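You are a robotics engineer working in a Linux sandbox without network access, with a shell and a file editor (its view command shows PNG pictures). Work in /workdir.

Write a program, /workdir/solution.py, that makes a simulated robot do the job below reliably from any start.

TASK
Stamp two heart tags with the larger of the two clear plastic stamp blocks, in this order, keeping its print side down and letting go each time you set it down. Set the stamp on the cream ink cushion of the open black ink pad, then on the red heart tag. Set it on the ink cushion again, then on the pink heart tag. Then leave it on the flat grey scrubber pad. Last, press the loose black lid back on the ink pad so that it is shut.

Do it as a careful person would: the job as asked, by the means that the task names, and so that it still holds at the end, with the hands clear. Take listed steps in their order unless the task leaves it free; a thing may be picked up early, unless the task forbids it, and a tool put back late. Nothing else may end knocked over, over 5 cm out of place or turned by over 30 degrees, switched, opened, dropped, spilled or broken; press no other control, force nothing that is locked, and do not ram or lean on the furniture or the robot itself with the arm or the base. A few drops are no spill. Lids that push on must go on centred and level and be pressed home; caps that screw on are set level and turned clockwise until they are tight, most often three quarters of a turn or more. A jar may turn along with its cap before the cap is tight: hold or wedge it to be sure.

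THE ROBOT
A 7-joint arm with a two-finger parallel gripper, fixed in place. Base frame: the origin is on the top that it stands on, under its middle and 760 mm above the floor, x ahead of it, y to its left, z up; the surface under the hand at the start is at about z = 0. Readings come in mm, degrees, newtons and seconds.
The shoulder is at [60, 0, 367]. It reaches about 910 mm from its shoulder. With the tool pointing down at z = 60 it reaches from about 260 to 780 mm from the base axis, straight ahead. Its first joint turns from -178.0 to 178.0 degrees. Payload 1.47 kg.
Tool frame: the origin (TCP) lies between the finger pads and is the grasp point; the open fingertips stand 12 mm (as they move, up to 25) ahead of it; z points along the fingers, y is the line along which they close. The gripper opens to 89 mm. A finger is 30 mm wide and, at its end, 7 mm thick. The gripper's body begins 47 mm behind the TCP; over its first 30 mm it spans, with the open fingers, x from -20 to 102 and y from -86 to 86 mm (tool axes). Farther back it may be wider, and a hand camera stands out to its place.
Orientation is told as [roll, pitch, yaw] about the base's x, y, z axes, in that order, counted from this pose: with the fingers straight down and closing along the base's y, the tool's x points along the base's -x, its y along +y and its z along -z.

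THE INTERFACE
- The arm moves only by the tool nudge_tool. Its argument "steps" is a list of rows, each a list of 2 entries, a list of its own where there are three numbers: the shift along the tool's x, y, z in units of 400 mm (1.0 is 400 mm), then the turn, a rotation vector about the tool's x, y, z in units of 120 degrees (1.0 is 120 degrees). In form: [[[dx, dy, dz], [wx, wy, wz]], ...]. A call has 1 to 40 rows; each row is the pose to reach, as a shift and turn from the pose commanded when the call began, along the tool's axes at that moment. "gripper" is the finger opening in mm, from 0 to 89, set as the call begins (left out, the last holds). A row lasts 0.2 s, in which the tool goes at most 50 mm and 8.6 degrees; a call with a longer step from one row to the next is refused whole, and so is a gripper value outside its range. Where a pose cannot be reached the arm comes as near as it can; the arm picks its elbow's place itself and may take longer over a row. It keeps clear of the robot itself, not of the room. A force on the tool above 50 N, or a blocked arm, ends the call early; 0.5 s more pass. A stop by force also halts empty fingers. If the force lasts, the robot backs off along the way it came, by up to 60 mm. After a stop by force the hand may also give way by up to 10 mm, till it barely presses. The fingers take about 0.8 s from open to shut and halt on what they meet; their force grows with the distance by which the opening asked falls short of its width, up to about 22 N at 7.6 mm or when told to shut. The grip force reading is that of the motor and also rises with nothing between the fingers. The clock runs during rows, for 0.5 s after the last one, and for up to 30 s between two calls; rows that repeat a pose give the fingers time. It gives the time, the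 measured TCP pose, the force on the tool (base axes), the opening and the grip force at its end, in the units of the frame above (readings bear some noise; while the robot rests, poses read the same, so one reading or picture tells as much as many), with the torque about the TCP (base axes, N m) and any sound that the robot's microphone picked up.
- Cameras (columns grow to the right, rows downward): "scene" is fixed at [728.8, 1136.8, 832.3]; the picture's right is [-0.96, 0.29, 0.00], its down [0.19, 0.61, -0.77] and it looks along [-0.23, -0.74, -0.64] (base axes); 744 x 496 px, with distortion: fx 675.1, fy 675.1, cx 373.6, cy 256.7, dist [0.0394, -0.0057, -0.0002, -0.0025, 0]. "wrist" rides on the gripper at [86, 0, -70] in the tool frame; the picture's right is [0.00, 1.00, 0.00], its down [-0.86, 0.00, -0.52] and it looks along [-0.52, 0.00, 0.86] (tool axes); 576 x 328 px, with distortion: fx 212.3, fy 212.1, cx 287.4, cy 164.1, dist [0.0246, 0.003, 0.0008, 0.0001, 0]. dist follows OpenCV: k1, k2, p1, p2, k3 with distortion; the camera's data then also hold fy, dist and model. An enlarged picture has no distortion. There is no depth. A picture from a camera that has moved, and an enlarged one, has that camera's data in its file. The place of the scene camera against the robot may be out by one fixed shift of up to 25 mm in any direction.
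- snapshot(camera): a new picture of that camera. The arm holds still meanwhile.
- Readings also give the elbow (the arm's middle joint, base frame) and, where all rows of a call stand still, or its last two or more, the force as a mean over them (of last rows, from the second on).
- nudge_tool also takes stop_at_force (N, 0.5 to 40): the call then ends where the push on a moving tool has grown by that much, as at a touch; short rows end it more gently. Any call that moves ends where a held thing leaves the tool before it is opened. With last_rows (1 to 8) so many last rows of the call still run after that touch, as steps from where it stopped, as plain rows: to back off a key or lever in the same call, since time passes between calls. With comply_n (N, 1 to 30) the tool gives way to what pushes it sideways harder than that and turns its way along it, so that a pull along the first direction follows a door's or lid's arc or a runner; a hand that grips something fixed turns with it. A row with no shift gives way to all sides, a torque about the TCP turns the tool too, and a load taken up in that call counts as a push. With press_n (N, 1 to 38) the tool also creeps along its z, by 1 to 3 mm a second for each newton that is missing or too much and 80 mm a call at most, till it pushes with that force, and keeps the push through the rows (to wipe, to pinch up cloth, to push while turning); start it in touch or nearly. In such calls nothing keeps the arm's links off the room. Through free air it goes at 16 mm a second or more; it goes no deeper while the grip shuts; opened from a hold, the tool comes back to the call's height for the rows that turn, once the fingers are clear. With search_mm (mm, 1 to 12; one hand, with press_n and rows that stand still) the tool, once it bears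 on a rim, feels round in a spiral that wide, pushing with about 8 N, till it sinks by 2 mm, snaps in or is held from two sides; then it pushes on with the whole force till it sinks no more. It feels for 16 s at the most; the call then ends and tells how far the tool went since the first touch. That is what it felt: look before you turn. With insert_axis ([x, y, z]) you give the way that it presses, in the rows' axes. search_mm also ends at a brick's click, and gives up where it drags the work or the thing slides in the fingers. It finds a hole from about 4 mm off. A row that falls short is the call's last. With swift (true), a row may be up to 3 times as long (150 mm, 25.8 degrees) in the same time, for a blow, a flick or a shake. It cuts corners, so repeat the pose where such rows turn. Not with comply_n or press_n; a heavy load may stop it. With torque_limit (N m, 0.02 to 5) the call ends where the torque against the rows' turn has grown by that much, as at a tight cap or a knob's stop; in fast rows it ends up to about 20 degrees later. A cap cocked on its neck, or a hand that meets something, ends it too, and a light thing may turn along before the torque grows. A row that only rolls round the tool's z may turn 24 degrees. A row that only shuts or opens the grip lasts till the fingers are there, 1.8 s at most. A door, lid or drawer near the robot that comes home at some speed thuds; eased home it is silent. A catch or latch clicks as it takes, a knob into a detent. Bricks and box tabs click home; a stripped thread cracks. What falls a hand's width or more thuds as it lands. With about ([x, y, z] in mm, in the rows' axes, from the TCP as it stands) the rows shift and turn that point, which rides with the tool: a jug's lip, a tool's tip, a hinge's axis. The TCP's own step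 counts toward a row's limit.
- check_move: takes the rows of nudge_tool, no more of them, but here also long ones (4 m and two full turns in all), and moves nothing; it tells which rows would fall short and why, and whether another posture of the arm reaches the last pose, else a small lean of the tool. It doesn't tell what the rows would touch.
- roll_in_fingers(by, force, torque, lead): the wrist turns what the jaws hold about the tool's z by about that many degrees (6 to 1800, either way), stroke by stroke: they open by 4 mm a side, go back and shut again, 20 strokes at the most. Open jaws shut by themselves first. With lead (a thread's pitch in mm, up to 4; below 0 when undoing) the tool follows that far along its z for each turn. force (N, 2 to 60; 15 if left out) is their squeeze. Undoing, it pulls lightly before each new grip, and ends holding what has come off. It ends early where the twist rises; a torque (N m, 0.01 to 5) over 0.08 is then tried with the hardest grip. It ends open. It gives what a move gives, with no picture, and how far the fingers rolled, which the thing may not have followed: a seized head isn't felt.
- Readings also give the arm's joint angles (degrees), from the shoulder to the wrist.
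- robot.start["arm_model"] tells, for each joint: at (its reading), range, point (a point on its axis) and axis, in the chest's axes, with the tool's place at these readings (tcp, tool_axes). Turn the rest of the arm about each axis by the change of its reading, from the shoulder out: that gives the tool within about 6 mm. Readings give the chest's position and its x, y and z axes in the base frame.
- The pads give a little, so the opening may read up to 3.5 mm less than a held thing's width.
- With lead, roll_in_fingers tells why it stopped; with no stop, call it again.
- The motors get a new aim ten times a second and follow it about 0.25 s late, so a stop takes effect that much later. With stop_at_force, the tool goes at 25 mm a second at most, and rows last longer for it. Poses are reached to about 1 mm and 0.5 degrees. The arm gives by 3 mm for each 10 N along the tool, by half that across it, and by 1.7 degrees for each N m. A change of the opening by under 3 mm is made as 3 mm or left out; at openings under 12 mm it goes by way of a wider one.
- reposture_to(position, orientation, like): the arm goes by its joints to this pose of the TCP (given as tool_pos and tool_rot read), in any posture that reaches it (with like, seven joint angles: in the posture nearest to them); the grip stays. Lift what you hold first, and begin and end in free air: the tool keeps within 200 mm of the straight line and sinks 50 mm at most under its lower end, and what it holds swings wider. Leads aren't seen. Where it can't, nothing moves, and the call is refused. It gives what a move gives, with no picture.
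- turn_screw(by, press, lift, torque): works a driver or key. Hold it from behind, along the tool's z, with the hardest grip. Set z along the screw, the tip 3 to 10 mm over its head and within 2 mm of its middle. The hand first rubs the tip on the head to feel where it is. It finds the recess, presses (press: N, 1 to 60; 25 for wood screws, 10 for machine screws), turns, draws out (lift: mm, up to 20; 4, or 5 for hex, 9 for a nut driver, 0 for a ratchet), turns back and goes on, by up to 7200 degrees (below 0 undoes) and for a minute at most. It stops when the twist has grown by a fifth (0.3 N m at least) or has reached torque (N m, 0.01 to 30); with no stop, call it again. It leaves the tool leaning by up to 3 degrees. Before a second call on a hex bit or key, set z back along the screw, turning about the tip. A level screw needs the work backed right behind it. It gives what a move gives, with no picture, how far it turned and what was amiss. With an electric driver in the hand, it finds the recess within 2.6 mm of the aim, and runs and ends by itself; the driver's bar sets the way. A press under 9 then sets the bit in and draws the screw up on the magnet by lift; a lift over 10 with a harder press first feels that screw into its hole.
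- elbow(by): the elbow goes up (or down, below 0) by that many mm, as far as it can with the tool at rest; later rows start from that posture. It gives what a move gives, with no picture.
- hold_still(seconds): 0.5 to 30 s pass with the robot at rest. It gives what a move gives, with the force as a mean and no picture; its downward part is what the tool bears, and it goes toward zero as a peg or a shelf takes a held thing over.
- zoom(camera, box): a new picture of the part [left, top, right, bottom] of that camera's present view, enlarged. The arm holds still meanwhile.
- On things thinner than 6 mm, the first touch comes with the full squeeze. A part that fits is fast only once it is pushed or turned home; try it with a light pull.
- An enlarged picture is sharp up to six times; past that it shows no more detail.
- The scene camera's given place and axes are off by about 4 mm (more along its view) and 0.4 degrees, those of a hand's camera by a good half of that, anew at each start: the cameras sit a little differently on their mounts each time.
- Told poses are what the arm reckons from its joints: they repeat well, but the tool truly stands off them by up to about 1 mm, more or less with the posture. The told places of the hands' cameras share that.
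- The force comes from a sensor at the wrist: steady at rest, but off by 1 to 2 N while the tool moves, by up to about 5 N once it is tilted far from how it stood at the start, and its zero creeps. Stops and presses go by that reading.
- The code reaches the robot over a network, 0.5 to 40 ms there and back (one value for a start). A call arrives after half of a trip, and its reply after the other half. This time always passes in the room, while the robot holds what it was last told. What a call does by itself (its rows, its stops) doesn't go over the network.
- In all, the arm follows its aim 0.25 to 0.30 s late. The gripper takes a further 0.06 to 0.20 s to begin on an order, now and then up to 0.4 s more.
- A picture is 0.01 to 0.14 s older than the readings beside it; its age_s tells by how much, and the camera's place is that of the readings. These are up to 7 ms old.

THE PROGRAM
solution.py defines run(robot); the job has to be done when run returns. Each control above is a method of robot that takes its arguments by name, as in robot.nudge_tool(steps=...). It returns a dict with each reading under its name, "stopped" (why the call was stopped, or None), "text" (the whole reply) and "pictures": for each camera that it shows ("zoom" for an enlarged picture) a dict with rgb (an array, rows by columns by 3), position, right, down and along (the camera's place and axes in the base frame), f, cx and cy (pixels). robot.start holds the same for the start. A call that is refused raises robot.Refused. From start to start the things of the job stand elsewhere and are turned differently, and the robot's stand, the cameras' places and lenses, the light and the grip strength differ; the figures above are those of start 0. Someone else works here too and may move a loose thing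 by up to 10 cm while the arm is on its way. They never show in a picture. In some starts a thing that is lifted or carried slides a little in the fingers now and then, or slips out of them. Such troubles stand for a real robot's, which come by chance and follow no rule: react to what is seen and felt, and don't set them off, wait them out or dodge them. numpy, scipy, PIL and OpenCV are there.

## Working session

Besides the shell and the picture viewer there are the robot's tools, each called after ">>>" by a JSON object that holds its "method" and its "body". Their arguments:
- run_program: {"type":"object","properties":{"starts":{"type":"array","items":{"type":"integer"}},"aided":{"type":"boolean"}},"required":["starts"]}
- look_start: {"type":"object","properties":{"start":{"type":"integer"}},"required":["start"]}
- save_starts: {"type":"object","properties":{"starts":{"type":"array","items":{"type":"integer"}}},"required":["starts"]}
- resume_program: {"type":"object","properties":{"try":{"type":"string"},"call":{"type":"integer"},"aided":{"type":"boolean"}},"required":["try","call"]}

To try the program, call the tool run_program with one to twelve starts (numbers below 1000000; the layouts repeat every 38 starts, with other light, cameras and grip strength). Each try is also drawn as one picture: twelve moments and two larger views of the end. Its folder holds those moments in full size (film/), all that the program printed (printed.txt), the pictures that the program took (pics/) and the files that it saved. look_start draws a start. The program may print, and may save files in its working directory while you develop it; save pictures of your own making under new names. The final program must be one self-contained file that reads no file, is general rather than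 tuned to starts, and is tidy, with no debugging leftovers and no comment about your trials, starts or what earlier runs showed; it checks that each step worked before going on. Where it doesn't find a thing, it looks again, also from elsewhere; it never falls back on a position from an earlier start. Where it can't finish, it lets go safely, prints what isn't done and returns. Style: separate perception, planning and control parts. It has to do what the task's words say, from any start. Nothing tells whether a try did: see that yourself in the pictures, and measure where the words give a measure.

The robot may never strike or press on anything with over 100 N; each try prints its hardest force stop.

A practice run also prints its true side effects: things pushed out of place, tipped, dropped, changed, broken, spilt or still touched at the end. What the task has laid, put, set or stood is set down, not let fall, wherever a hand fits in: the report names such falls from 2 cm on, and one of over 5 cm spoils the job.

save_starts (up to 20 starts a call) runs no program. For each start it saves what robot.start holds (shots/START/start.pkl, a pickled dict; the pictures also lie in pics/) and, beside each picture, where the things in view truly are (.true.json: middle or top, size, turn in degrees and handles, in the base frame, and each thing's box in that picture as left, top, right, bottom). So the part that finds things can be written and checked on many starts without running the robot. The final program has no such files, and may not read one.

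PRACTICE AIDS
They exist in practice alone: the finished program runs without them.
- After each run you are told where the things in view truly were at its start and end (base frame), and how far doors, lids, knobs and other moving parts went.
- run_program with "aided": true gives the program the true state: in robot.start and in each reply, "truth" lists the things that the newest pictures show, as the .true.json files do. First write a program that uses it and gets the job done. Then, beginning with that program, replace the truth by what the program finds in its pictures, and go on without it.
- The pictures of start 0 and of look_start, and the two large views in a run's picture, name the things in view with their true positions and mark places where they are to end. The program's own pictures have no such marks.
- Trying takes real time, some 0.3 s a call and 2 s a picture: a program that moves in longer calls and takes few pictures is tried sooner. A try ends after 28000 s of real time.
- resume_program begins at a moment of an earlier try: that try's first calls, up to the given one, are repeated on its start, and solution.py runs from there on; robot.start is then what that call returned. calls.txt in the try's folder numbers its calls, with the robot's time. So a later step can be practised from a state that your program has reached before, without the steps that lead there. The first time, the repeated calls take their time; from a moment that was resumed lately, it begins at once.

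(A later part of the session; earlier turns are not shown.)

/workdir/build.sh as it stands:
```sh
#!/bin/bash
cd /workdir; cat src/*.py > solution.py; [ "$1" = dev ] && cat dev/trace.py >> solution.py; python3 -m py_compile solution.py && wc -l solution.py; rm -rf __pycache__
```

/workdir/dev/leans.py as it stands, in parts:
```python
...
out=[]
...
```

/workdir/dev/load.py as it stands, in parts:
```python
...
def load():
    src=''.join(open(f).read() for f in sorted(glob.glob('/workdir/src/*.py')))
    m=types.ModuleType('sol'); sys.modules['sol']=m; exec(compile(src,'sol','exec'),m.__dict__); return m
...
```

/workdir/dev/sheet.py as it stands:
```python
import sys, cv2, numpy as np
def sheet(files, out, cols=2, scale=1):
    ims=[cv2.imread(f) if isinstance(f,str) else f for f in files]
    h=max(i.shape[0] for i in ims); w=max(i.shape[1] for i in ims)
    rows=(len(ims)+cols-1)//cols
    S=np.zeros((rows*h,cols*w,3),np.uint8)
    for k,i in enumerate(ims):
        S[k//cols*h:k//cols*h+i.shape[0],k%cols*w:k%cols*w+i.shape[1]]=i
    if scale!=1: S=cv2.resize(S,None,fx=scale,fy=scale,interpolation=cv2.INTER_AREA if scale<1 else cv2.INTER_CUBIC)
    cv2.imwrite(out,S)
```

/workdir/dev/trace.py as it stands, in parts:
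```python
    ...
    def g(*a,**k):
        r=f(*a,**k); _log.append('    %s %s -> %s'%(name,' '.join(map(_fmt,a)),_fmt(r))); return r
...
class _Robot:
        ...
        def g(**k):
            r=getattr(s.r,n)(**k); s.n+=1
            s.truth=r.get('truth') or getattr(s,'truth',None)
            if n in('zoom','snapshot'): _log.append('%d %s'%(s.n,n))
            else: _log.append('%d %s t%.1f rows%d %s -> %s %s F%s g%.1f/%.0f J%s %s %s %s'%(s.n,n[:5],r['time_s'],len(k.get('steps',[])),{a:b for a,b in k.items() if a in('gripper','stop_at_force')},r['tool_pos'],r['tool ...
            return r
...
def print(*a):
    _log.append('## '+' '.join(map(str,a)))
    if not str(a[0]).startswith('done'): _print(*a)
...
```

```bash
cd /workdir && cat src/10_head.py && cat dev/trace.py && cat dev/exp_posture.py && cat dev/leans.py
```

```text
"""Stamp two heart tags with the large clear stamp, park it on the scrubber and shut the ink pad.

Lengths are in mm, angles in degrees and forces in N, in the robot's base frame unless noted.
A tool pose is [x, y, z, yaw, lean, roll]: yaw is the heading of the hand camera's side of the
tool, lean tips the fingers towards that side and roll tips them to the left of it.
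"""
from contextlib import suppress
from copy import copy
from dataclasses import dataclass, replace
from functools import cached_property
from itertools import product

import cv2
import numpy as np
from scipy import ndimage, optimize, signal, sparse
from scipy.sparse.csgraph import dijkstra
from scipy.spatial.transform import Rotation

# ======================================================================================
# The robot and the things
# ======================================================================================

X, Y, Z, YAW, LEAN, ROLL = range(6)
TOOL_AT_ZERO = np.diag([-1.0, 1.0, -1.0])       # tool axes where tool_rot reads zero
SHOULDER = np.array([60.0, 0.0, 367.0])
WRIST_BEHIND_TCP, WRIST_OFF_AXIS = 247.0, 76.0
WRIST_FOLDED, WRIST_STRETCHED = 137.0, 649.0    # its least and greatest distance from the shoulder
WRIST_CRAMPED = 165.0                           # nearer than this the elbow swings far out
PLATE_CENTRE, PLATE_SIZE, PLATE_TOP = (0.0, 45.0), (270.0, 360.0), 118.0
CAMERA_IN_TOOL = np.array([86.0, 0.0, -70.0])
WIDE_OPEN, FINGER_HALF_WIDTH = 89.0, 15.0

MAT_TOP = 3.0
LOW_CLUTTER, TALL_CLUTTER = 20.0, 62.0          # heights taken for whatever else lies about
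LID_SIZE, LID_HEIGHT = (94.0, 65.0), 11.0
CUSHION_SIZE, CUSHION_TOP = (76.6, 51.5), 14.0
PAD_RIM, PAD_SHUT = 10.3, 5.8                   # the lid's lower edge on the rim and pressed home
FELT_SIZE, SCRUBBER_SIZE, SCRUBBER_TOP = (128.0, 88.0), (140.0, 100.0), 14.0
STAMP_RIMS = ((4.0, 30.7), (12.0, 31.3))        # height and mean radius of the block's two rims


def wrap(angle, period=360.0):
    return (angle + period / 2) % period - period / 2


def heading(angle):
    return np.array([np.cos(np.radians(angle)), np.sin(np.radians(angle))])


def turned(points, angle):
    """Flat points turned counter-clockwise about the origin."""
    c, s = heading(angle)
    return np.asarray(points) @ np.array([[c, s], [-s, c]])


def azimuth(point):
    return np.degrees(np.arctan2(point[Y] - SHOULDER[Y], point[X] - SHOULDER[X]))


def radius(point):
    return np.hypot(point[X] - SHOULDER[X], point[Y] - SHOULDER[Y])


def at_height(points, z):
    points = np.asarray(points, float)
    return np.concatenate([points, np.full(points.shape[:-1] + (1,), z)], axis=-1)


def tipping(tilt):
    """The turn by a level rotation vector [x, y], as a matrix."""
    return Rotation.from_rotvec([*tilt, 0.0], degrees=True).as_matrix()


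def make_pose(xy, z, yaw, lean, roll=0.0):
    """A pose whose yaw lies within half a turn of straight outward, as the wrist's range does."""
    return np.array([xy[X], xy[Y], z, azimuth(xy) + wrap(yaw - azimuth(xy)), lean, roll], float)


def swivel(pose):
    return pose[YAW] - azimuth(pose)


def shifted(pose, ahead=0.0, up=0.0, left=0.0):
    """The pose moved level towards its camera side, up and to the left."""
    return pose + np.array([*turned((ahead, left), pose[YAW]), up, 0.0, 0.0, 0.0])


def tool_axes(pose):
    turn = Rotation.from_euler("ZYX", [pose[YAW], -pose[LEAN], pose[ROLL]], degrees=True)
    return turn.as_matrix() * [1, -1, -1]


def pose_from(position, axes):
    yaw, pitch, roll = Rotation.from_matrix(axes * [1, -1, -1]).as_euler("ZYX", degrees=True)
    return make_pose(position, position[Z], yaw, -pitch, roll)


def tip_reach(opening):
    """How far the fingertips stand ahead of the TCP at an opening."""
    return float(np.interp(opening, [0, 20, 40, 62, 70, 80, 89],
                           [24.2, 25.1, 24.0, 20.5, 18.6, 15.6, 12.2]))


def tip_drop(opening, lean):
    """How far the fingertips' lowest corner hangs under the TCP."""
    c, s = heading(lean)
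    return tip_reach(opening) * c + FINGER_HALF_WIDTH * abs(s)


def box_corners(xs, ys, zs):
    return np.array(list(product(xs, ys, zs)), float)


def rounded_rectangle(size, corner, inset=0.0):
    """Outline of a rectangle with round corners, drawn in by inset."""
    core = np.array(size) / 2 - corner
    return np.array([core * signs + (corner - inset) * heading(90 * quarter + angle)
                     for quarter, signs in enumerate([(1, 1), (-1, 1), (-1, -1), (1, -1)])
                     for angle in np.linspace(0, 90, 5)])


def rounded_block(size, corner, bottom, top, fillet):
    """Points whose convex hull is a block with round corners and a round top edge."""
    rings = [at_height(rounded_rectangle(size, corner), bottom)]
    for c, s in map(heading, (0, 30, 60, 90)):
        rings.append(at_height(rounded_rectangle(size, corner, fillet * (1 - c)), top - fillet * (1 - s)))
    return np.vstack(rings)


def heart_outline():
    half = np.array([(0, -18.7), (5, -15), (10, -10.5), (14.5, -5.2), (18, 0.5), (19.4, 5.5),
                     (18.5, 11), (15, 14.8), (10.5, 16), (7, 15.8), (4.5, 19.2), (0, 20.7)])
    return np.vstack([half, half[-2:0:-1] * [-1, 1]])


def scallop(mean_radius, depth=1.35, count=192):
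    """Points and normal directions (radians) of the stamp block's eight-lobed rim."""
    phi = np.linspace(0, 2 * np.pi, count, endpoint=False)
    r = mean_radius + depth * np.cos(8 * phi)
    normal = phi + np.arctan2(8 * depth * np.sin(8 * phi), r)
    return np.column_stack([r * np.cos(phi), r * np.sin(phi)]), normal


@dataclass(frozen=True, eq=False)
class Grip:
    """How the fingers take a thing."""
    width: float            # opening that holds it
    turn: float             # the tool's yaw against the thing's
    leans: tuple            # leans at which the pads still have a good hold
    belly: float = 0.0      # height of the underside over the foot


@dataclass(frozen=True, eq=False)
class Kind:
    """What a thing looks like from above."""
    name: str
    face: np.ndarray        # outline of what it is told by
    footprint: np.ndarray   # outline of the whole thing
    height: float
    period: float           # the turn after which it looks the same
    sure: float             # least score of a true match in an enlarged picture
    rests_at: float = 0.0   # usual height of its foot
    colour: str = ""
    surround: str = ""      # colour round the face; "" for anything but its own
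    body: np.ndarray = None  # convex shape whose outline can be measured finely
    grip: Grip = None

    @property
    def extent(self):
        return float(np.linalg.norm(self.footprint, axis=1).max())


PAD_OUTLINE = rounded_rectangle(LID_SIZE, 4.4)
STAMP_OUTLINE = scallop(31.3, count=48)[0]

STAMP = Kind("large clear stamp", STAMP_OUTLINE, STAMP_OUTLINE, 13.0, 45, 0.55, MAT_TOP,
             grip=Grip(60.0, 22.5, (0, 4, 8, 12, 15, 18, -5, -10), 3.0))
LID = Kind("ink pad lid", PAD_OUTLINE, PAD_OUTLINE, LID_HEIGHT, 180, 0.6, colour="black",
           body=rounded_block(LID_SIZE, 4.4, 0.0, LID_HEIGHT, 2.4),
           grip=Grip(65.0, 0.0, (0, 4, 8, 12, 16, 20, 24, 28, -5, -10, -15)))
CUSHION = Kind("ink cushion", rounded_rectangle(CUSHION_SIZE, 1.4), PAD_OUTLINE, CUSHION_TOP, 180, 0.45,
               colour="cream", surround="dark",
               body=rounded_block(CUSHION_SIZE, 1.4, CUSHION_TOP - 2.5, CUSHION_TOP, 0.3))
SCRUBBER = Kind("scrubber pad", rounded_rectangle(FELT_SIZE, 3), rounded_rectangle(SCRUBBER_SIZE, 6),
                SCRUBBER_TOP, 180, 0.7, colour="grey", surround="light")
RED_TAG = Kind("red heart tag", heart_outline(), heart_outline(), 0.3, 360, 0.65, MAT_TOP, "red")
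PINK_TAG = Kind("pink heart tag", heart_outline(), heart_outline(), 0.3, 360, 0.6, MAT_TOP, "pink")
KINDS = (STAMP, LID, CUSHION, SCRUBBER, RED_TAG, PINK_TAG)


@dataclass(frozen=True, eq=False)
class Sighting:
    """Where a thing was seen."""
    kind: Kind
    xy: np.ndarray
    foot: float
    yaw: float
    score: float = 0.0
    tilt: tuple = (0.0, 0.0)    # level rotation vector by which it leans

    @property
    def base(self):
        return at_height(self.xy, self.foot)

    @property
    def leaning(self):
        return np.hypot(*self.tilt) > 4

    @property
    def top(self):
        return self.foot + self.kind.height

    def distance(self, other):
        return float(np.linalg.norm(self.xy - other.xy))

    def outline(self, margin=0.0):
        points = self.kind.footprint
        points = points * (1 + margin / np.linalg.norm(points, axis=1, keepdims=True))
        return turned(points, self.yaw) + self.xy

    def solid(self, margin=0.0):
        """Points whose convex hull holds the thing."""
        return np.vstack([at_height(self.outline(margin), z) for z in (self.foot, self.top)])




# ---- development trace (not part of the final program) ----
_log=[]
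def _fmt(x):
    if isinstance(x,Sighting): return '%s[%.1f %.1f f%.1f y%.1f%s s%.2f]'%(x.kind.name,*x.xy,x.foot,x.yaw,' t%.1f,%.1f'%tuple(x.tilt) if any(x.tilt) else '',x.score)
    if isinstance(x,Kind): return x.name
    if isinstance(x,Hold): return 'hold[%s tw%.1f l%.1f]'%(np.round(x.offset,1),x.twist,x.lean)
    if isinstance(x,np.ndarray): return str(np.round(x,1).tolist()) if x.size<8 else 'arr'
    if isinstance(x,(tuple,list)): return '('+','.join(map(_fmt,x))+')' if len(x)<8 else 'list'
    if isinstance(x,float): return '%.2f'%x
    if isinstance(x,(View,Terrain,Job,Eyes,Arm)): return ''
    return str(x)[:40]
def _tr(f,name):
    def g(*a,**k):
        r=f(*a,**k); _log.append('    %s %s -> %s'%(name,' '.join(map(_fmt,a)),_fmt(r))); return r
    return g
for _n in ('measure','measure_leaning','fit_outline','camera_shift','plan_grasp'): globals()[_n]=_tr(globals()[_n],_n)
_cp=carry_path
def carry_path(hold,*a):
    r=_cp(hold,*a); _log.append('    CARRY maxfoot %.0f'%max(hold.thing(p).foot for p in r)); return r
Eyes.held=_tr(Eyes.held,'held')
class _Robot:
    def __init__(s,r): s.r=r; s.start=r.start; s.Refused=r.Refused; s.n=0; s.truth=None
    def __getattr__(s,n):
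        def g(**k):
            r=getattr(s.r,n)(**k); s.n+=1
            s.truth=r.get('truth') or getattr(s,'truth',None)
            if n in('zoom','snapshot'): _log.append('%d %s'%(s.n,n))
            else: _log.append('%d %s t%.1f rows%d %s -> %s %s F%s g%.1f/%.0f J%s %s %s %s'%(s.n,n[:5],r['time_s'],len(k.get('steps',[])),{a:b for a,b in k.items() if a in('gripper','stop_at_force')},r['tool_pos'],r['tool_rot'],r['wrist_force'],r['grip_width'],r['grasp_force'],[int(j) for j in r['joint angles']],r['stopped'] or '',r.get('heard',''),'SHORT '+r['text'][:300] if 'short' in r['text'] else ''))
            return r
        return g
_run=run; _print=print
def print(*a):
    _log.append('## '+' '.join(map(str,a)))
    if not str(a[0]).startswith('done'): _print(*a)
def run(robot):
    try: globals().get('_exp',_run)(_Robot(robot))
    finally: open('trace.txt','w').write('\n'.join(_log)+'\n')

def _exp(robot):
    job=Job(robot); job.prepare(); arm=job.arm
    J=lambda: [int(j) for j in arm.reading['joint angles']]
    lid=job.known[LID]; home=survey_poses(False)[0]
    for lean in (4,8,12,16,20):
      for src in ((276,322,0),(470,500,-30),(430,300,30)):
        for mode in ('rows','joints'):
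          for pad in (((600,470),29),((640,400),94)) if src[0]==276 else (((600,470),29),):
            out=[]
            try:
                arm.unfold(home); job.travel(overhead_pose(np.array(src[:2],float),107,src[2]))
                grasp=grasp_pose(lid,45,lean); hover=shifted(grasp,up=HOVER)
                if mode=='rows': job.travel(hover)
                else:
                    arm.rise(40); arm.unfold(within_reach(shifted(hover,up=40))); arm.follow([hover])
                out.append(J())
                arm.follow([shifted(grasp,up=20)]); arm.follow([shifted(grasp,up=12)]); out.append(J())
                hold=Hold.of(lid,grasp).squared(); t=Sighting(CUSHION,np.array(pad[0],float),0.,pad[1])
                goal=within_reach(viewing_pose(hold,t,pad[1]))
                arm.follow(carry_path(hold,arm.pose,goal,job.terrain(LID)),step=28.)
                out.append(J())
            except Mishap as m: out.append(str(m)[:20]+str(J()))
            _log.append('## EXP %d %s %s %s %s'%(lean,src[:2],mode,pad[1],' '.join(str(o).replace(', ',' ') for o in out)))
            p=arm.pose; arm.send(arm.rows(p,[shifted(p,up=200-p[Z])],40.))
import sys; sys.path.insert(0,'/workdir/dev')
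from load import *
out=[]
for s in range(38):
    T={}
    for f in glob.glob(f'/workdir/shots/{s}/pics/*.true.json'):
        j=json.load(open(f)); j=j if isinstance(j,list) else next(v for v in j.values() if isinstance(v,list))
        for t in j: T[t['name']]=t
    g=lambda n,k: S.Sighting(k,np.array(T[n].get('centre',T[n].get('middle'))[:2],float),0,T[n].get('yaw',0))
    pad,scr=g('watermark ink pad',S.CUSHION),g('stamp scrubber',S.SCRUBBER)
    far=T['craft mat'].get('centre',T['craft mat'].get('middle'))[0]>620
    lid=S.Sighting(S.LID,np.array([290,177.]) if far else np.array([255,141.]),0,45)
    st=S.Sighting(S.STAMP,scr.xy,14,0)
    ter=S.Terrain(np.full(S.MAP.shape[:2],3,np.float32),np.ones(S.MAP.shape[:2],bool),[scr,st])
    p=S.plan_grasp(lid,pad,ter); gp=S.grasp_pose(lid,*p)
    out.append('%d%s:%d/%.0f'%(s,'F' if far else 'n',p[1],S.wrist_distance(S.shifted(gp,up=70))))
print(' '.join(out))
```

```bash
cd /workdir && cat src/20_perc.py
```

```text
# ======================================================================================
# Perception
# ======================================================================================

def ramp(values, zero, one):
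    return np.clip((values - zero) / (one - zero), 0, 1)


def band(values, low, high, soft):
    return ramp(values, low - soft, low) * ramp(values, high + soft, high)


def ground_grid(centre, half, step):
    """Flat points of a square grid, rows along y and columns along x."""
    ticks = np.arange(-np.ceil(half / step), np.ceil(half / step) + 1) * step
    return np.stack(np.meshgrid(centre[X] + ticks, centre[Y] + ticks), axis=-1)


def fill_hull(image, pixels, value):
    corners = np.round(np.clip(pixels, -5000, 5000)).astype(np.int32)
    return cv2.fillConvexPoly(image, cv2.convexHull(corners), value)


def white_balance(picture):
    """Channel gains that make the bright, nearly neutral table top grey."""
    pixels = cv2.blur(picture["rgb"], (5, 5)).reshape(-1, 3) + 1.0
    pale = pixels[(pixels.min(1) > 0.75 * pixels.max(1)) & (pixels.max(1) < 250)]
    table = np.median(pale[pale[:, 1] >= np.median(pale[:, 1])], axis=0)
    return table[1] / table


def finger_hulls(opening):
    """For each finger, points (tool frame) whose hull covers it and its links."""
    inner, tip = opening / 2, tip_reach(opening)
    finger = np.vstack([box_corners((-17, 17), (inner - 2, inner + 9), (tip + 2,)),
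                        box_corners((-17, 17), (inner - 4, inner + 14), (tip - 30,)),
                        box_corners((-12, 12), (inner - 4, 68), (-42,))])
    return [finger, finger * [1, -1, 1]]


class View:
    """A picture, its camera and the pixels that the hand does not hide."""

    def __init__(self, picture, shift=(0, 0, 0), gains=(1, 1, 1), hidden_by=()):
        self.origin = np.asarray(picture["position"], float) + shift
        self.axes = np.array([picture["right"], picture["down"], picture["along"]], float)
        self.focal = np.array([picture["f"], picture.get("fy", picture["f"])], float)
        self.centre = np.array([picture["cx"], picture["cy"]], float)
        self.dist = picture.get("dist", np.zeros(5))
        self.rgb = picture["rgb"].astype(np.float32) * np.float32(gains)
        self.seen = np.ones(self.rgb.shape[:2], np.float32)
        self.seen[:3] = 0
        for part in hidden_by:
            fill_hull(self.seen, self.project(part), 0)

    def project(self, points):
        local = (points - self.origin) @ self.axes.T
        flat = local[..., :2] / np.maximum(local[..., 2:], 1.0)
        x, y = np.moveaxis(np.clip(flat, -4, 4), -1, 0)
        k1, k2, p1, p2, k3 = self.dist
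        rr = x * x + y * y
        gain = 1 + rr * (k1 + rr * (k2 + rr * k3))
        return np.stack([x * gain + 2 * p1 * x * y + p2 * (rr + 2 * x * x),
                         y * gain + 2 * p2 * x * y + p1 * (rr + 2 * y * y)],
                        axis=-1) * self.focal + self.centre

    def tipped(self, pivot, tilt):
        """The same view in a frame in which what leans by tilt about the pivot lies level."""
        view = copy(self)
        view.origin, view.axes = pivot + (self.origin - pivot) @ tipping(tilt), self.axes @ tipping(tilt)
        return view

    def grounded(self, thing):
        """A sighting moved along the line of sight until the thing rests at its usual height."""
        camera, foot = self.origin, thing.kind.rests_at
        stretch = (camera[Z] - foot - thing.kind.height) / (camera[Z] - thing.top)
        return replace(thing, xy=camera[:2] + stretch * (thing.xy - camera[:2]), foot=foot)

    def pixel_size(self, point):
        return float((point - self.origin) @ self.axes[2] / self.focal[0])

    def flatten(self, image, grid, z):
        """The image as it would lie on a level plane, and where that plane is seen."""
        pixels = self.project(at_height(grid, z)).astype(np.float32)
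        flat = cv2.remap(image, pixels, None, cv2.INTER_LINEAR, borderMode=cv2.BORDER_REPLICATE)
        return flat, (cv2.remap(self.seen, pixels, None, cv2.INTER_LINEAR) > 0.99).astype(np.float32)

    @cached_property
    def colours(self):
        """How well each pixel fits each colour name, from 0 to 1."""
        red, green, blue = np.moveaxis(cv2.GaussianBlur(self.rgb, (0, 0), 0.8) + 4, -1, 0)
        warm, cool = np.log(red / green), np.log(blue / green)
        mat = band(warm, -0.7, -0.24, 0.08) * band(cool, 0.04, 0.28, 0.06)
        white = np.percentile(green / (1 - 0.3 * mat), 85)
        level = green / white
        return {
            "mat": mat * ramp(level, 0.2, 0.3),
            "table": band(warm, -0.04, 0.04, 0.04) * band(cool, -0.05, 0.05, 0.04) * ramp(level, 0.5, 0.6),
            "red": ramp(warm, 0.6, 0.75) * band(cool, 0.15, 0.7, 0.1),
            "pink": band(warm, 0.28, 0.55, 0.12) * band(cool, 0.03, 0.22, 0.06) * ramp(level, 0.25, 0.35),
            "cream": band(warm, -0.06, 0.06, 0.06) * band(cool, -0.3, -0.09, 0.05) * ramp(level, 0.5, 0.65),
            "grey": band(level, 0.25, 0.56, 0.1) * band(cool, -0.15, 0.2, 0.1) * band(warm, -0.2, 0.4, 0.1),
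            "black": ramp(level, 0.42, 0.3) * ramp(np.abs(blue - red) / white, 0.13, 0.08)
            * ramp(np.abs(green - red) / white, 0.13, 0.08),
            "dark": ramp(level, 0.65, 0.45),
            "light": ramp(level, 0.45, 0.58),
        }


def correlate(image, template):
    return signal.fftconvolve(image, template[::-1, ::-1], mode="same")


def colour_scores(view, kind, grid, step, foot, yaws):
    """For each yaw, how well the kind's colour fills its face and the surround borders it."""
    border = 5.0
    reach = int((kind.extent + border) / step) + 2
    inner, seen = view.flatten(view.colours[kind.colour], grid, foot + kind.height)
    outer = view.flatten(view.colours[kind.surround], grid, foot + kind.height)[0] if kind.surround else 1 - inner
    scores = np.ones((len(yaws),) + seen.shape, np.float32)
    for score, yaw in zip(scores, yaws):
        face = np.zeros((2 * reach + 1, 2 * reach + 1), np.uint8)
        cv2.fillPoly(face, [np.round((turned(kind.face, yaw) / step + reach) * 16).astype(np.int32)], 1, shift=4)
        around = (cv2.distanceTransform(1 - face, cv2.DIST_L2, 5) * step <= border) & (face == 0)
        for image, mask in ((inner, face.astype(np.float32)), (outer, around.astype(np.float32))):
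            score *= correlate(image * seen, mask) / np.maximum(correlate(seen, mask), 0.5 * mask.sum())
    return scores


def edge_directions(view, grid, step, z):
    """Edge direction on a level plane as a complex number of doubled angle; its size, up to 1,
    tells how clear the edge is, whatever its contrast or polarity."""
    flat, seen = view.flatten(view.rgb, grid, z)
    flat = cv2.GaussianBlur(np.log(flat + 20), (0, 0), 0.55)
    flat = np.dstack([flat.mean(axis=2), 1.5 * (flat[..., 0] - flat[..., 2])])
    slope = cv2.Sobel(flat, cv2.CV_32F, 1, 0) + 1j * cv2.Sobel(flat, cv2.CV_32F, 0, 1)
    energy = ndimage.gaussian_filter((np.abs(slope) ** 2).sum(axis=2), 0.75)
    field = ndimage.gaussian_filter((slope ** 2).sum(axis=2), 0.75)
    noise = np.percentile(energy[seen > 0], 20) if seen.any() else 1.0
    return field / (energy + 2 * noise + 1e-6) * ndimage.minimum_filter(seen, 5)


def rim_scores(view, kind, grid, step, foot, yaws):
    """For each yaw, how well the picture's edges run along the stamp's two lobed rims."""
    reach = int(kind.extent / step) + 2
    scores = np.zeros((len(yaws),) + grid.shape[:2], np.float32)
    for z, size in STAMP_RIMS:
        field = edge_directions(view, grid, step, foot + z)
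        points, normals = scallop(size)
        for score, yaw in zip(scores, yaws):
            columns, rows = np.round(turned(points, yaw) / step + reach).astype(int).T
            template = np.zeros((2 * reach + 1, 2 * reach + 1), np.complex64)
            template[rows, columns] = np.exp(-2j * (normals + np.radians(yaw))) / len(points)
            score += correlate(field, template).real / len(STAMP_RIMS)
    return scores


def match(view, kind, centre, search, foot, step, yaws, count=1):
    """The best separate places of a kind within search of centre."""
    grid = ground_grid(centre, search + kind.extent + 8, step)
    scores = (colour_scores if kind.colour else rim_scores)(view, kind, grid, step, foot, yaws)
    best = scores.max(axis=0) * (np.linalg.norm(grid - centre, axis=-1) <= search)
    found = []
    for _ in range(count):
        row, column = np.unravel_index(np.argmax(best), best.shape)
        found.append(Sighting(kind, grid[row, column], foot, float(yaws[scores[:, row, column].argmax()]),
                              float(best[row, column])))
        best[np.linalg.norm(grid - grid[row, column], axis=-1) < kind.extent] = 0
    return found


def all_turns(kind):
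    return np.linspace(0, kind.period, 18 if kind.colour else 6, endpoint=False)


def likely_places(view, kind, centre, search):
    """Places in a plain picture that deserve a closer look, each with the radius to search there.

    The clear stamp hardly shows in a plain picture, so all ground in view is offered, nearest first.
    """
    if kind.colour:
        found = match(view, kind, centre, search, kind.rests_at, 3.0, all_turns(kind), count=3)
        return [(place.xy, 20.0) for place in found if place.score > 0.55 * kind.sure]
    tiles = ground_grid(centre, search, 70.0)
    in_view = view.flatten(view.seen, tiles, kind.rests_at)[1] > 0
    tiles = tiles[in_view & (np.linalg.norm(tiles - centre, axis=-1) <= search + 20)]
    return [(xy, 50.0) for xy in sorted(tiles, key=lambda xy: np.linalg.norm(xy - centre))]


def measure(view, kind, centre, search, foot):
    """The best match of a kind in an enlarged picture."""
    turns = all_turns(kind)
    rough = match(view, kind, centre, search, foot, 1.5 if kind.colour else 0.6, turns)[0]
    found = match(view, kind, rough.xy, 3, foot, 0.6, rough.yaw + np.linspace(-0.6, 0.6, 9) * turns[1])[0]
    if kind.body is None or found.score < kind.sure:
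        return found
    fitted = fit_outline(view, found)
    plausible = fitted.score > 0.6 and abs(fitted.foot - foot) < 25
    return replace(fitted, score=found.score) if plausible else replace(found, score=0.0)


def match_tipped(view, guess, search, step, yaws):
    """The best match in the slanted plane of a guess's foot."""
    found = match(view.tipped(guess.base, guess.tilt), guess.kind, guess.xy, search, guess.foot, step, yaws)[0]
    base = guess.base + tipping(guess.tilt) @ (found.base - guess.base)
    return replace(found, xy=base[:2], foot=base[Z], tilt=guess.tilt)


def refine_tilt(view, guess):
    """The best match near a guess, with height and tilt free."""
    def trial(values):
        return match_tipped(view, replace(guess, foot=values[0], tilt=tuple(values[1:])), 9.0, 0.6,
                            guess.yaw + np.array([-4.0, 0.0, 4.0]))

    start = np.array([guess.foot, *guess.tilt])
    options = {"initial_simplex": start + 5 * np.eye(4, 3) - 1.25, "maxfev": 50}
    return trial(optimize.minimize(lambda values: -trial(values).score, start, method="Nelder-Mead",
                                   options=options).x)


def measure_leaning(view, kind, centre, search):
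    """The best match of a thing that may lie on something or lean on its edge."""
    lies = [(foot, (0.0, 0.0)) for foot in (kind.rests_at, CUSHION_TOP)]
    lies += [(9.0, tuple(angle * heading(way))) for angle in (10, 20) for way in range(0, 360, 45)]
    rough = [match_tipped(view, Sighting(kind, centre, foot, 0.0, 0.0, tilt), search, 1.5 if kind.colour else 0.8,
                          np.linspace(0, kind.period, 24 if kind.colour else 6, endpoint=False))
             for foot, tilt in lies]
    rough = sorted((seen for seen in rough if seen.score > 0.6 * kind.sure), key=lambda seen: -seen.score)
    if kind.body is None:
        fine = [refine_tilt(view, seen) for seen in rough[:2]]
    else:
        fine = [fit_outline(view, seen, upright=False) for seen in rough[:6]]
        if all(seen.score < 0.9 for seen in fine):
            fine = [fit_outline(view, seen, upright=False, walls=True) for seen in rough[:6]]
    fine = [seen for seen in fine if -5 < seen.foot < 30 and np.hypot(*seen.tilt) < 35]
    return max(fine, key=lambda seen: seen.score, default=Sighting(kind, centre, 0.0, 0.0))


def posed(body, x, y, z, yaw, *tilt):
    return np.column_stack([turned(body[:, :2], yaw), body[:, Z]]) @ tipping(tilt).T + [x, y, z]


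def silhouette(view, body, params, walls, count=300):
    """Body points along its outline in the picture, and the outward normals there.

    Without walls only the top few millimetres count: a wall seen at a grazing angle mirrors the table.
    """
    pixels = view.project(posed(body, *params))
    hull = cv2.convexHull(pixels.astype(np.float32), returnPoints=False).ravel()
    sides = pixels[np.roll(hull, -1)] - pixels[hull]
    lengths = np.linalg.norm(sides, axis=1)
    ends = np.cumsum(lengths)
    along = (np.arange(count) + 0.5) / count * ends[-1]
    side = np.searchsorted(ends, along)
    back = ((ends[side] - along) / lengths[side])[:, None]
    points = back * body[hull[side]] + (1 - back) * body[np.roll(hull, -1)[side]]
    normals = sides[side, ::-1] * [1, -1] / lengths[side, None]
    used = walls | (points[:, Z] > body[:, Z].max() - 3.3)
    return points[used], normals[used]


def nearest_edges(view, pixels, normals, reach, sign):
    """Offsets along the normals to the strongest step in brightness; which tracks are in view,
    and which of them hold a clear step."""
    grey = view.rgb.mean(axis=2)
    offsets = np.arange(-reach - 2, reach + 2.01, 0.5)
    tracks = (pixels[:, None] + offsets[:, None] * normals[:, None]).astype(np.float32)
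    profiles = cv2.remap(cv2.GaussianBlur(grey, (0, 0), 0.8), tracks, None, cv2.INTER_CUBIC)
    slopes = sign * ndimage.gaussian_filter1d(profiles, 1.5, axis=1, order=1)
    peaks = slopes[:, 1:-1].argmax(axis=1) + 1
    before, top, after = (slopes[np.arange(len(peaks)), peaks + k] for k in (-1, 0, 1))
    found = offsets[peaks] + 0.25 * (before - after) / np.minimum(before - 2 * top + after, -1e-6)
    seen = cv2.remap(view.seen, tracks, None, cv2.INTER_LINEAR).min(axis=1) > 0.99
    return found, seen, seen & (top > 0.02 * np.percentile(grey, 90)) & (top >= np.maximum(before, after))


def fit_outline(view, guess, upright=True, walls=False):
    """Fit the place, the yaw and, unless it is upright, the tilt of a body to its edges in the picture.

    A slight pull keeps the guessed height where the edges in view say nothing about it.
    The result is scored by the share of the visible outline that lies on an edge.
    """
    body, sign = guess.kind.body, -1 if guess.kind.surround == "dark" else 1
    params, free, share = np.array([*guess.base, guess.yaw, *guess.tilt]), slice(4 if upright else 6), 0.0
    for reach in (10.0 if upright else 6.0, 4.0, 2.0, 1.0):
        scale = view.pixel_size(params[:3])
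        points, normals = silhouette(view, body, params, walls)
        pixels = view.project(posed(points, *params))
        offsets, seen, sharp = nearest_edges(view, pixels, normals, np.ceil(reach / scale), sign)
        if sharp.sum() < 30:
            return replace(guess, score=0.0)
        edges = pixels + offsets[:, None] * normals

        def misfit(values):
            trial = params.copy()
            trial[free] = values
            off_edge = ((view.project(posed(points, *trial)) - edges) * normals).sum(axis=1)[sharp] * scale
            return np.append(off_edge, np.full(len(off_edge), 0.02 * (trial[Z] - guess.foot)))

        fit = optimize.least_squares(misfit, params[free], loss="cauchy", f_scale=reach / 5)
        params[free] = fit.x
        share = np.count_nonzero(np.abs(fit.fun[:sharp.sum()]) < max(0.5, scale)) / seen.sum()
    return Sighting(guess.kind, params[:2], params[Z], params[YAW], share, tuple(params[4:]))


def camera_shift(axes, sightings, foot):
    """The hand camera's offset (tool frame) that makes one thing, seen with several tool axes,
    stand at one place and at the given foot height; and the worst disagreement left."""
    system = np.vstack([np.hstack([-turn, np.eye(3)[:, :2]]) for turn in axes])
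    places = np.concatenate([[*seen.xy, seen.foot - foot] for seen in sightings])
    solution = np.linalg.lstsq(system, places, rcond=None)[0]
    return solution[:3], float(np.abs(system @ solution - places).max())


MAP_STEP = 5.0
MAP = ground_grid((450.0, 150.0), 500.0, MAP_STEP)


def map_cells(points):
    """Columns and rows of the map, as real numbers."""
    return (np.asarray(points)[..., :2] - MAP[0, 0]) / MAP_STEP


def largest_patch(mask):
    labels = ndimage.label(ndimage.binary_opening(mask, iterations=2))[0]
    return labels == 1 + np.argmax(np.bincount(labels.ravel(), minlength=2)[1:])


def carve(views, masks, z):
    """Map cells through which, at height z, some view sees one of its masked pixels."""
    shown = [np.multiply(*view.flatten(mask, MAP, z)) for view, mask in zip(views, masks)]
    return np.max(shown, axis=0) > 0.5


def map_clutter(views, things):
    """Heights of what lies about apart from the given things, and which map cells are table.

    Space is free where a view sees bare mat or table through it.
    """
    mat_outline = MAP[largest_patch(carve(views, [view.colours["mat"] for view in views], MAT_TOP))]
    mat_outline = cv2.convexHull(mat_outline.astype(np.float32))[:, 0]
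    along_edges = np.linspace(mat_outline, np.roll(mat_outline, 1, axis=0), 30, axis=1).reshape(-1, 2)
    bare = []
    for view in views:
        table = view.colours["table"].copy()
        cv2.fillPoly(table, [view.project(at_height(along_edges, MAT_TOP)).astype(np.int32)], 0)
        ground = cv2.morphologyEx(np.maximum(table, view.colours["mat"]), cv2.MORPH_CLOSE, np.ones((3, 3)))
        for thing in things:
            fill_hull(ground, view.project(thing.solid(margin=8.0)), 1)
        bare.append(ground)
    free_low, free_high = carve(views, bare, MAT_TOP), carve(views, bare, LOW_CLUTTER)
    surface = MAP[largest_patch(ndimage.binary_closing(free_low, iterations=2))]
    on_table = fill_hull(np.zeros(MAP.shape[:2], np.uint8), map_cells(surface), 1) > 0
    inside = ndimage.binary_erosion(on_table, iterations=3)
    heights = np.full(MAP.shape[:2], MAT_TOP, np.float32)
    heights[ndimage.binary_opening(~free_low & inside, np.ones((2, 2)))] = LOW_CLUTTER
    tall = ndimage.binary_opening(~free_high & inside, np.ones((4, 4)))
    heights[ndimage.binary_dilation(tall, iterations=2)] = TALL_CLUTTER
    return heights, on_table


class Eyes:
    """The hand camera."""

    def __init__(self, robot, arm):
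        self.robot, self.arm = robot, arm
        self.shift = np.zeros(3)
        picture = robot.snapshot(camera="wrist")["pictures"]["wrist"]
        self.gains = white_balance(picture)
        self.lens, self.lens_place = View(picture), (arm.position, arm.axes)

    def view(self, picture, masked):
        hand = [part @ self.arm.axes.T + self.arm.position for part in finger_hulls(self.arm.opening)]
        return View(picture, self.arm.axes @ self.shift, self.gains,
                    hand + [thing.solid(margin=3.0) for thing in masked])

    def plain(self, masked=()):
        return self.view(self.robot.snapshot(camera="wrist")["pictures"]["wrist"], masked)

    def enlarged(self, point, half, masked=()):
        """An enlarged view of everything within half of a point, as far as the camera sees it."""
        position, axes = self.lens_place
        ring = at_height([point[:2] + half * heading(angle) for angle in range(0, 360, 30)], point[Z])
        pixels = self.lens.project(((ring - self.arm.position) @ self.arm.axes - self.shift) @ axes.T + position)
        frame = np.array(self.lens.seen.shape[::-1], float)
        low, high = np.clip(pixels.min(axis=0), 0, frame), np.clip(pixels.max(axis=0), 0, frame)
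        size = frame * np.clip(((high - low) / frame).max(), 1 / 6, 0.95)
        corner = np.clip((low + high - size) / 2, 0, frame - size)
        reply = self.robot.zoom(camera="wrist", box=[int(edge) for edge in (*corner, *(corner + size))])
        return self.view(reply["pictures"]["zoom"], masked)

    def inspect(self, kind, xy, search, feet, masked=()):
        """The kind's sighting near a place, at the best of several foot heights, or None."""
        view = self.enlarged(at_height(xy, feet[0] + kind.height), kind.extent + search, masked)
        found = max((measure(view, kind, xy, search, foot) for foot in feet), key=lambda seen: seen.score)
        return found if found.score >= kind.sure else None

    def scan(self, view, kind, centre, search, masked=()):
        """The kind's sighting anywhere within search of centre in the present plain view, or None."""
        feet = (MAT_TOP, CUSHION_TOP) if kind is STAMP else (kind.rests_at,)
        for xy, spread in likely_places(view, kind, centre, search):
            found = self.inspect(kind, xy, spread, feet, masked)
            if found:
                return found
        return None

    def find(self, last, masked=()):
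        """A thing where it was last seen or else near there, or None."""
        return (self.inspect(last.kind, last.xy, 30.0, (last.foot,), masked)
                or self.scan(self.plain(masked), last.kind, last.xy, 125.0, masked))

    def find_leaning(self, last):
        """A thing near where it was last seen, however it lies, or None."""
        view = self.enlarged(at_height(last.xy, CUSHION_TOP), last.kind.extent + 45)
        found = measure_leaning(view, last.kind, last.xy, 45.0)
        return found if found.score >= last.kind.sure else None

    def held(self, expected):
        """The lid in the fingers, or None if it does not show clearly."""
        view = self.enlarged(at_height(expected.xy, expected.top), expected.kind.extent + 14)
        fits = (fit_outline(view, replace(expected, xy=expected.xy + slid * heading(expected.yaw)), upright=False)
                for slid in (0.0, 7.0, -7.0))
        return next((fit for fit in fits if fit.score > 0.75), None)
```

```bash
cd /workdir && ./build.sh dev && python3 - <<'E'
import json,glob
for s in (26,0):
    T={}
    for f in glob.glob(f'/workdir/shots/{s}/pics/*.true.json'):
        j=json.load(open(f)); j=j if isinstance(j,list) else next(v for v in j.values() if isinstance(v,list))
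        for t in j: T[t['name']]=t
    print(s,{k:[round(x) for x in v.get('centre',v.get('middle',[0,0]))[:2]] for k,v in T.items()})
E
cat dev/load.py
```

```text
1381 solution.py
26 {'large clear stamp': [490, 196], 'watermark ink pad': [595, 470], 'heart tag': [538, 254], 'stamp scrubber': [275, 319], 'right powder box latch': [676, 150], 'powder box lid': [706, 238], 'ink pad lid': [290, 177], 'heat tool switch': [496, 32], 'embossing powder box': [706, 238], 'heat tool': [504, -8], 'left powder box latch': [735, 326], 'craft mat': [636, 71], 'wire stand': [557, -46], 'cross-lock tweezers': [471, -104], 'tweezer arm': [454, -96]}
0 {'large clear stamp': [564, 109], 'watermark ink pad': [529, 502], 'heart tag': [538, 254], 'stamp scrubber': [469, 372], 'ink pad lid': [290, 177], 'heat tool switch': [496, 32]}
import sys,glob,pickle,json,numpy as np,cv2,types,time
sys.path.insert(0,'/workdir/dev')
from sheet import sheet
np.set_printoptions(precision=2,suppress=True,linewidth=200)
def load():
    src=''.join(open(f).read() for f in sorted(glob.glob('/workdir/src/*.py')))
    m=types.ModuleType('sol'); sys.modules['sol']=m; exec(compile(src,'sol','exec'),m.__dict__); return m
S=load()
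def mkview(x,gains,shift=(0,0,0)):
    p,R=x['pose']; return S.View(x['pic'],R@np.array(shift,float),gains,[h@R.T+p for h in S.finger_hulls(x['grip'])])
NAMES={'large clear stamp':S.STAMP,'watermark ink pad':S.CUSHION,'red':S.RED_TAG,'pink':S.PINK_TAG,'stamp scrubber':S.SCRUBBER,'ink pad lid':S.LID}
def runs():
    for f in sorted(glob.glob('/workdir/runs/007_*/data.pkl')):
        d=pickle.load(open(f,'rb')); T={**d[0]['truth'],**d[-1]['truth']}
        g=S.white_balance(d[0]['pic'])
        yield f.split('/')[-2],d,T,g
def things(T):
    return {k:S.Sighting(k,np.array(T[n]['centre'][:2]),k.rests_at,T[n]['yaw']) for n,k in NAMES.items()}
def picture(path):
    j=json.load(open(path+'.json')); j['rgb']=cv2.imread(path+'.png')[...,::-1].copy(); return j
def bgr(v,gamma=1):
    im=((v.rgb.clip(0,255)/255)**gamma*255).astype(np.uint8)[...,::-1].copy()
    cs,_=cv2.findContours((v.seen==0).astype(np.uint8),cv2.RETR_LIST,cv2.CHAIN_APPROX_NONE); cv2.drawContours(im,cs,-1,(0,0,255),1); return im
from scipy.spatial.transform import Rotation
import re
def replay(run):
    """views of a dev run by call number"""
    fs=sorted(f[:-4] for f in glob.glob(f'/workdir/runs/{run}/pics/*_*.png') if not f.split('/')[-1].startswith('000'))
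    out={}; shift=np.zeros(3); gains=None; k=0
    for l in open(f'/workdir/runs/{run}/trace.txt'):
        x=re.search(r'^\d+ .*-> (\[.*?\]) (\[.*?\]) F.* g([\d.]+)/',l)
        if x: pos,rot,g=eval(x[1]),eval(x[2]),float(x[3])
        if 'camera_shift' in l: shift=shift+np.array(eval(l.split('->')[1])[0])
        if re.match(r'\d+ (zoom|snapshot)$',l):
            out[int(l.split()[0])]=(fs[k],np.array(pos),rot,g,shift); k+=1
    gains=S.white_balance(picture(fs[0]))
    def view(n,masked=()):
        f,pos,rot,g,shift=out[n]; R=Rotation.from_euler('xyz',rot,degrees=True).as_matrix()@S.TOOL_AT_ZERO
        return S.View(picture(f),R@shift,gains,[h@R.T+pos for h in S.finger_hulls(g)]+[t.solid(3) for t in masked])
    view.calls=out
    return view
def draw(v,im,pts,z,col=(0,255,0)):
    cv2.polylines(im,[np.round(v.project(S.at_height(pts,z))).astype(np.int32)],True,col,1); return im
```

```bash
cd /workdir && python3 - <<'E'
s=open('dev/leans.py').read()
s=s.replace("""far=T['craft mat'].get('centre',T['craft mat'].get('middle'))[0]>620""","""far=(T['ink pad lid'].get('centre',T['ink pad lid'].get('middle'))[0]>270) if 'ink pad lid' in T else None
    if far is None: out.append('%d?'%s); continue""")
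s=s.replace("    pad,scr=g(","    if not all(n in T for n in ('watermark ink pad','stamp scrubber')): out.append('%d??'%s); continue\n    pad,scr=g(")
open('dev/leans.py','w').write(s)
E
python3 dev/leans.py
```

```text
0F:0/216 1n:0/167 2? 3? 4? 5n:-15/231 6F:4/200 7? 8? 9n:0/167 10F:4/200 11n:0/167 12? 13n:0/167 14? 15? 16? 17F:12/171 18F:0/216 19? 20n:0/167 21F:0/216 22F:0/216 23n:0/167 24F:0/216 25? 26F:4/200 27F:8/185 28F:0/216 29F:0/216 30F:16/159 31F:-10/258 32F:0/216 33F:0/216 34F:0/216 35F:0/216 36F:-5/237 37F:0/216
```

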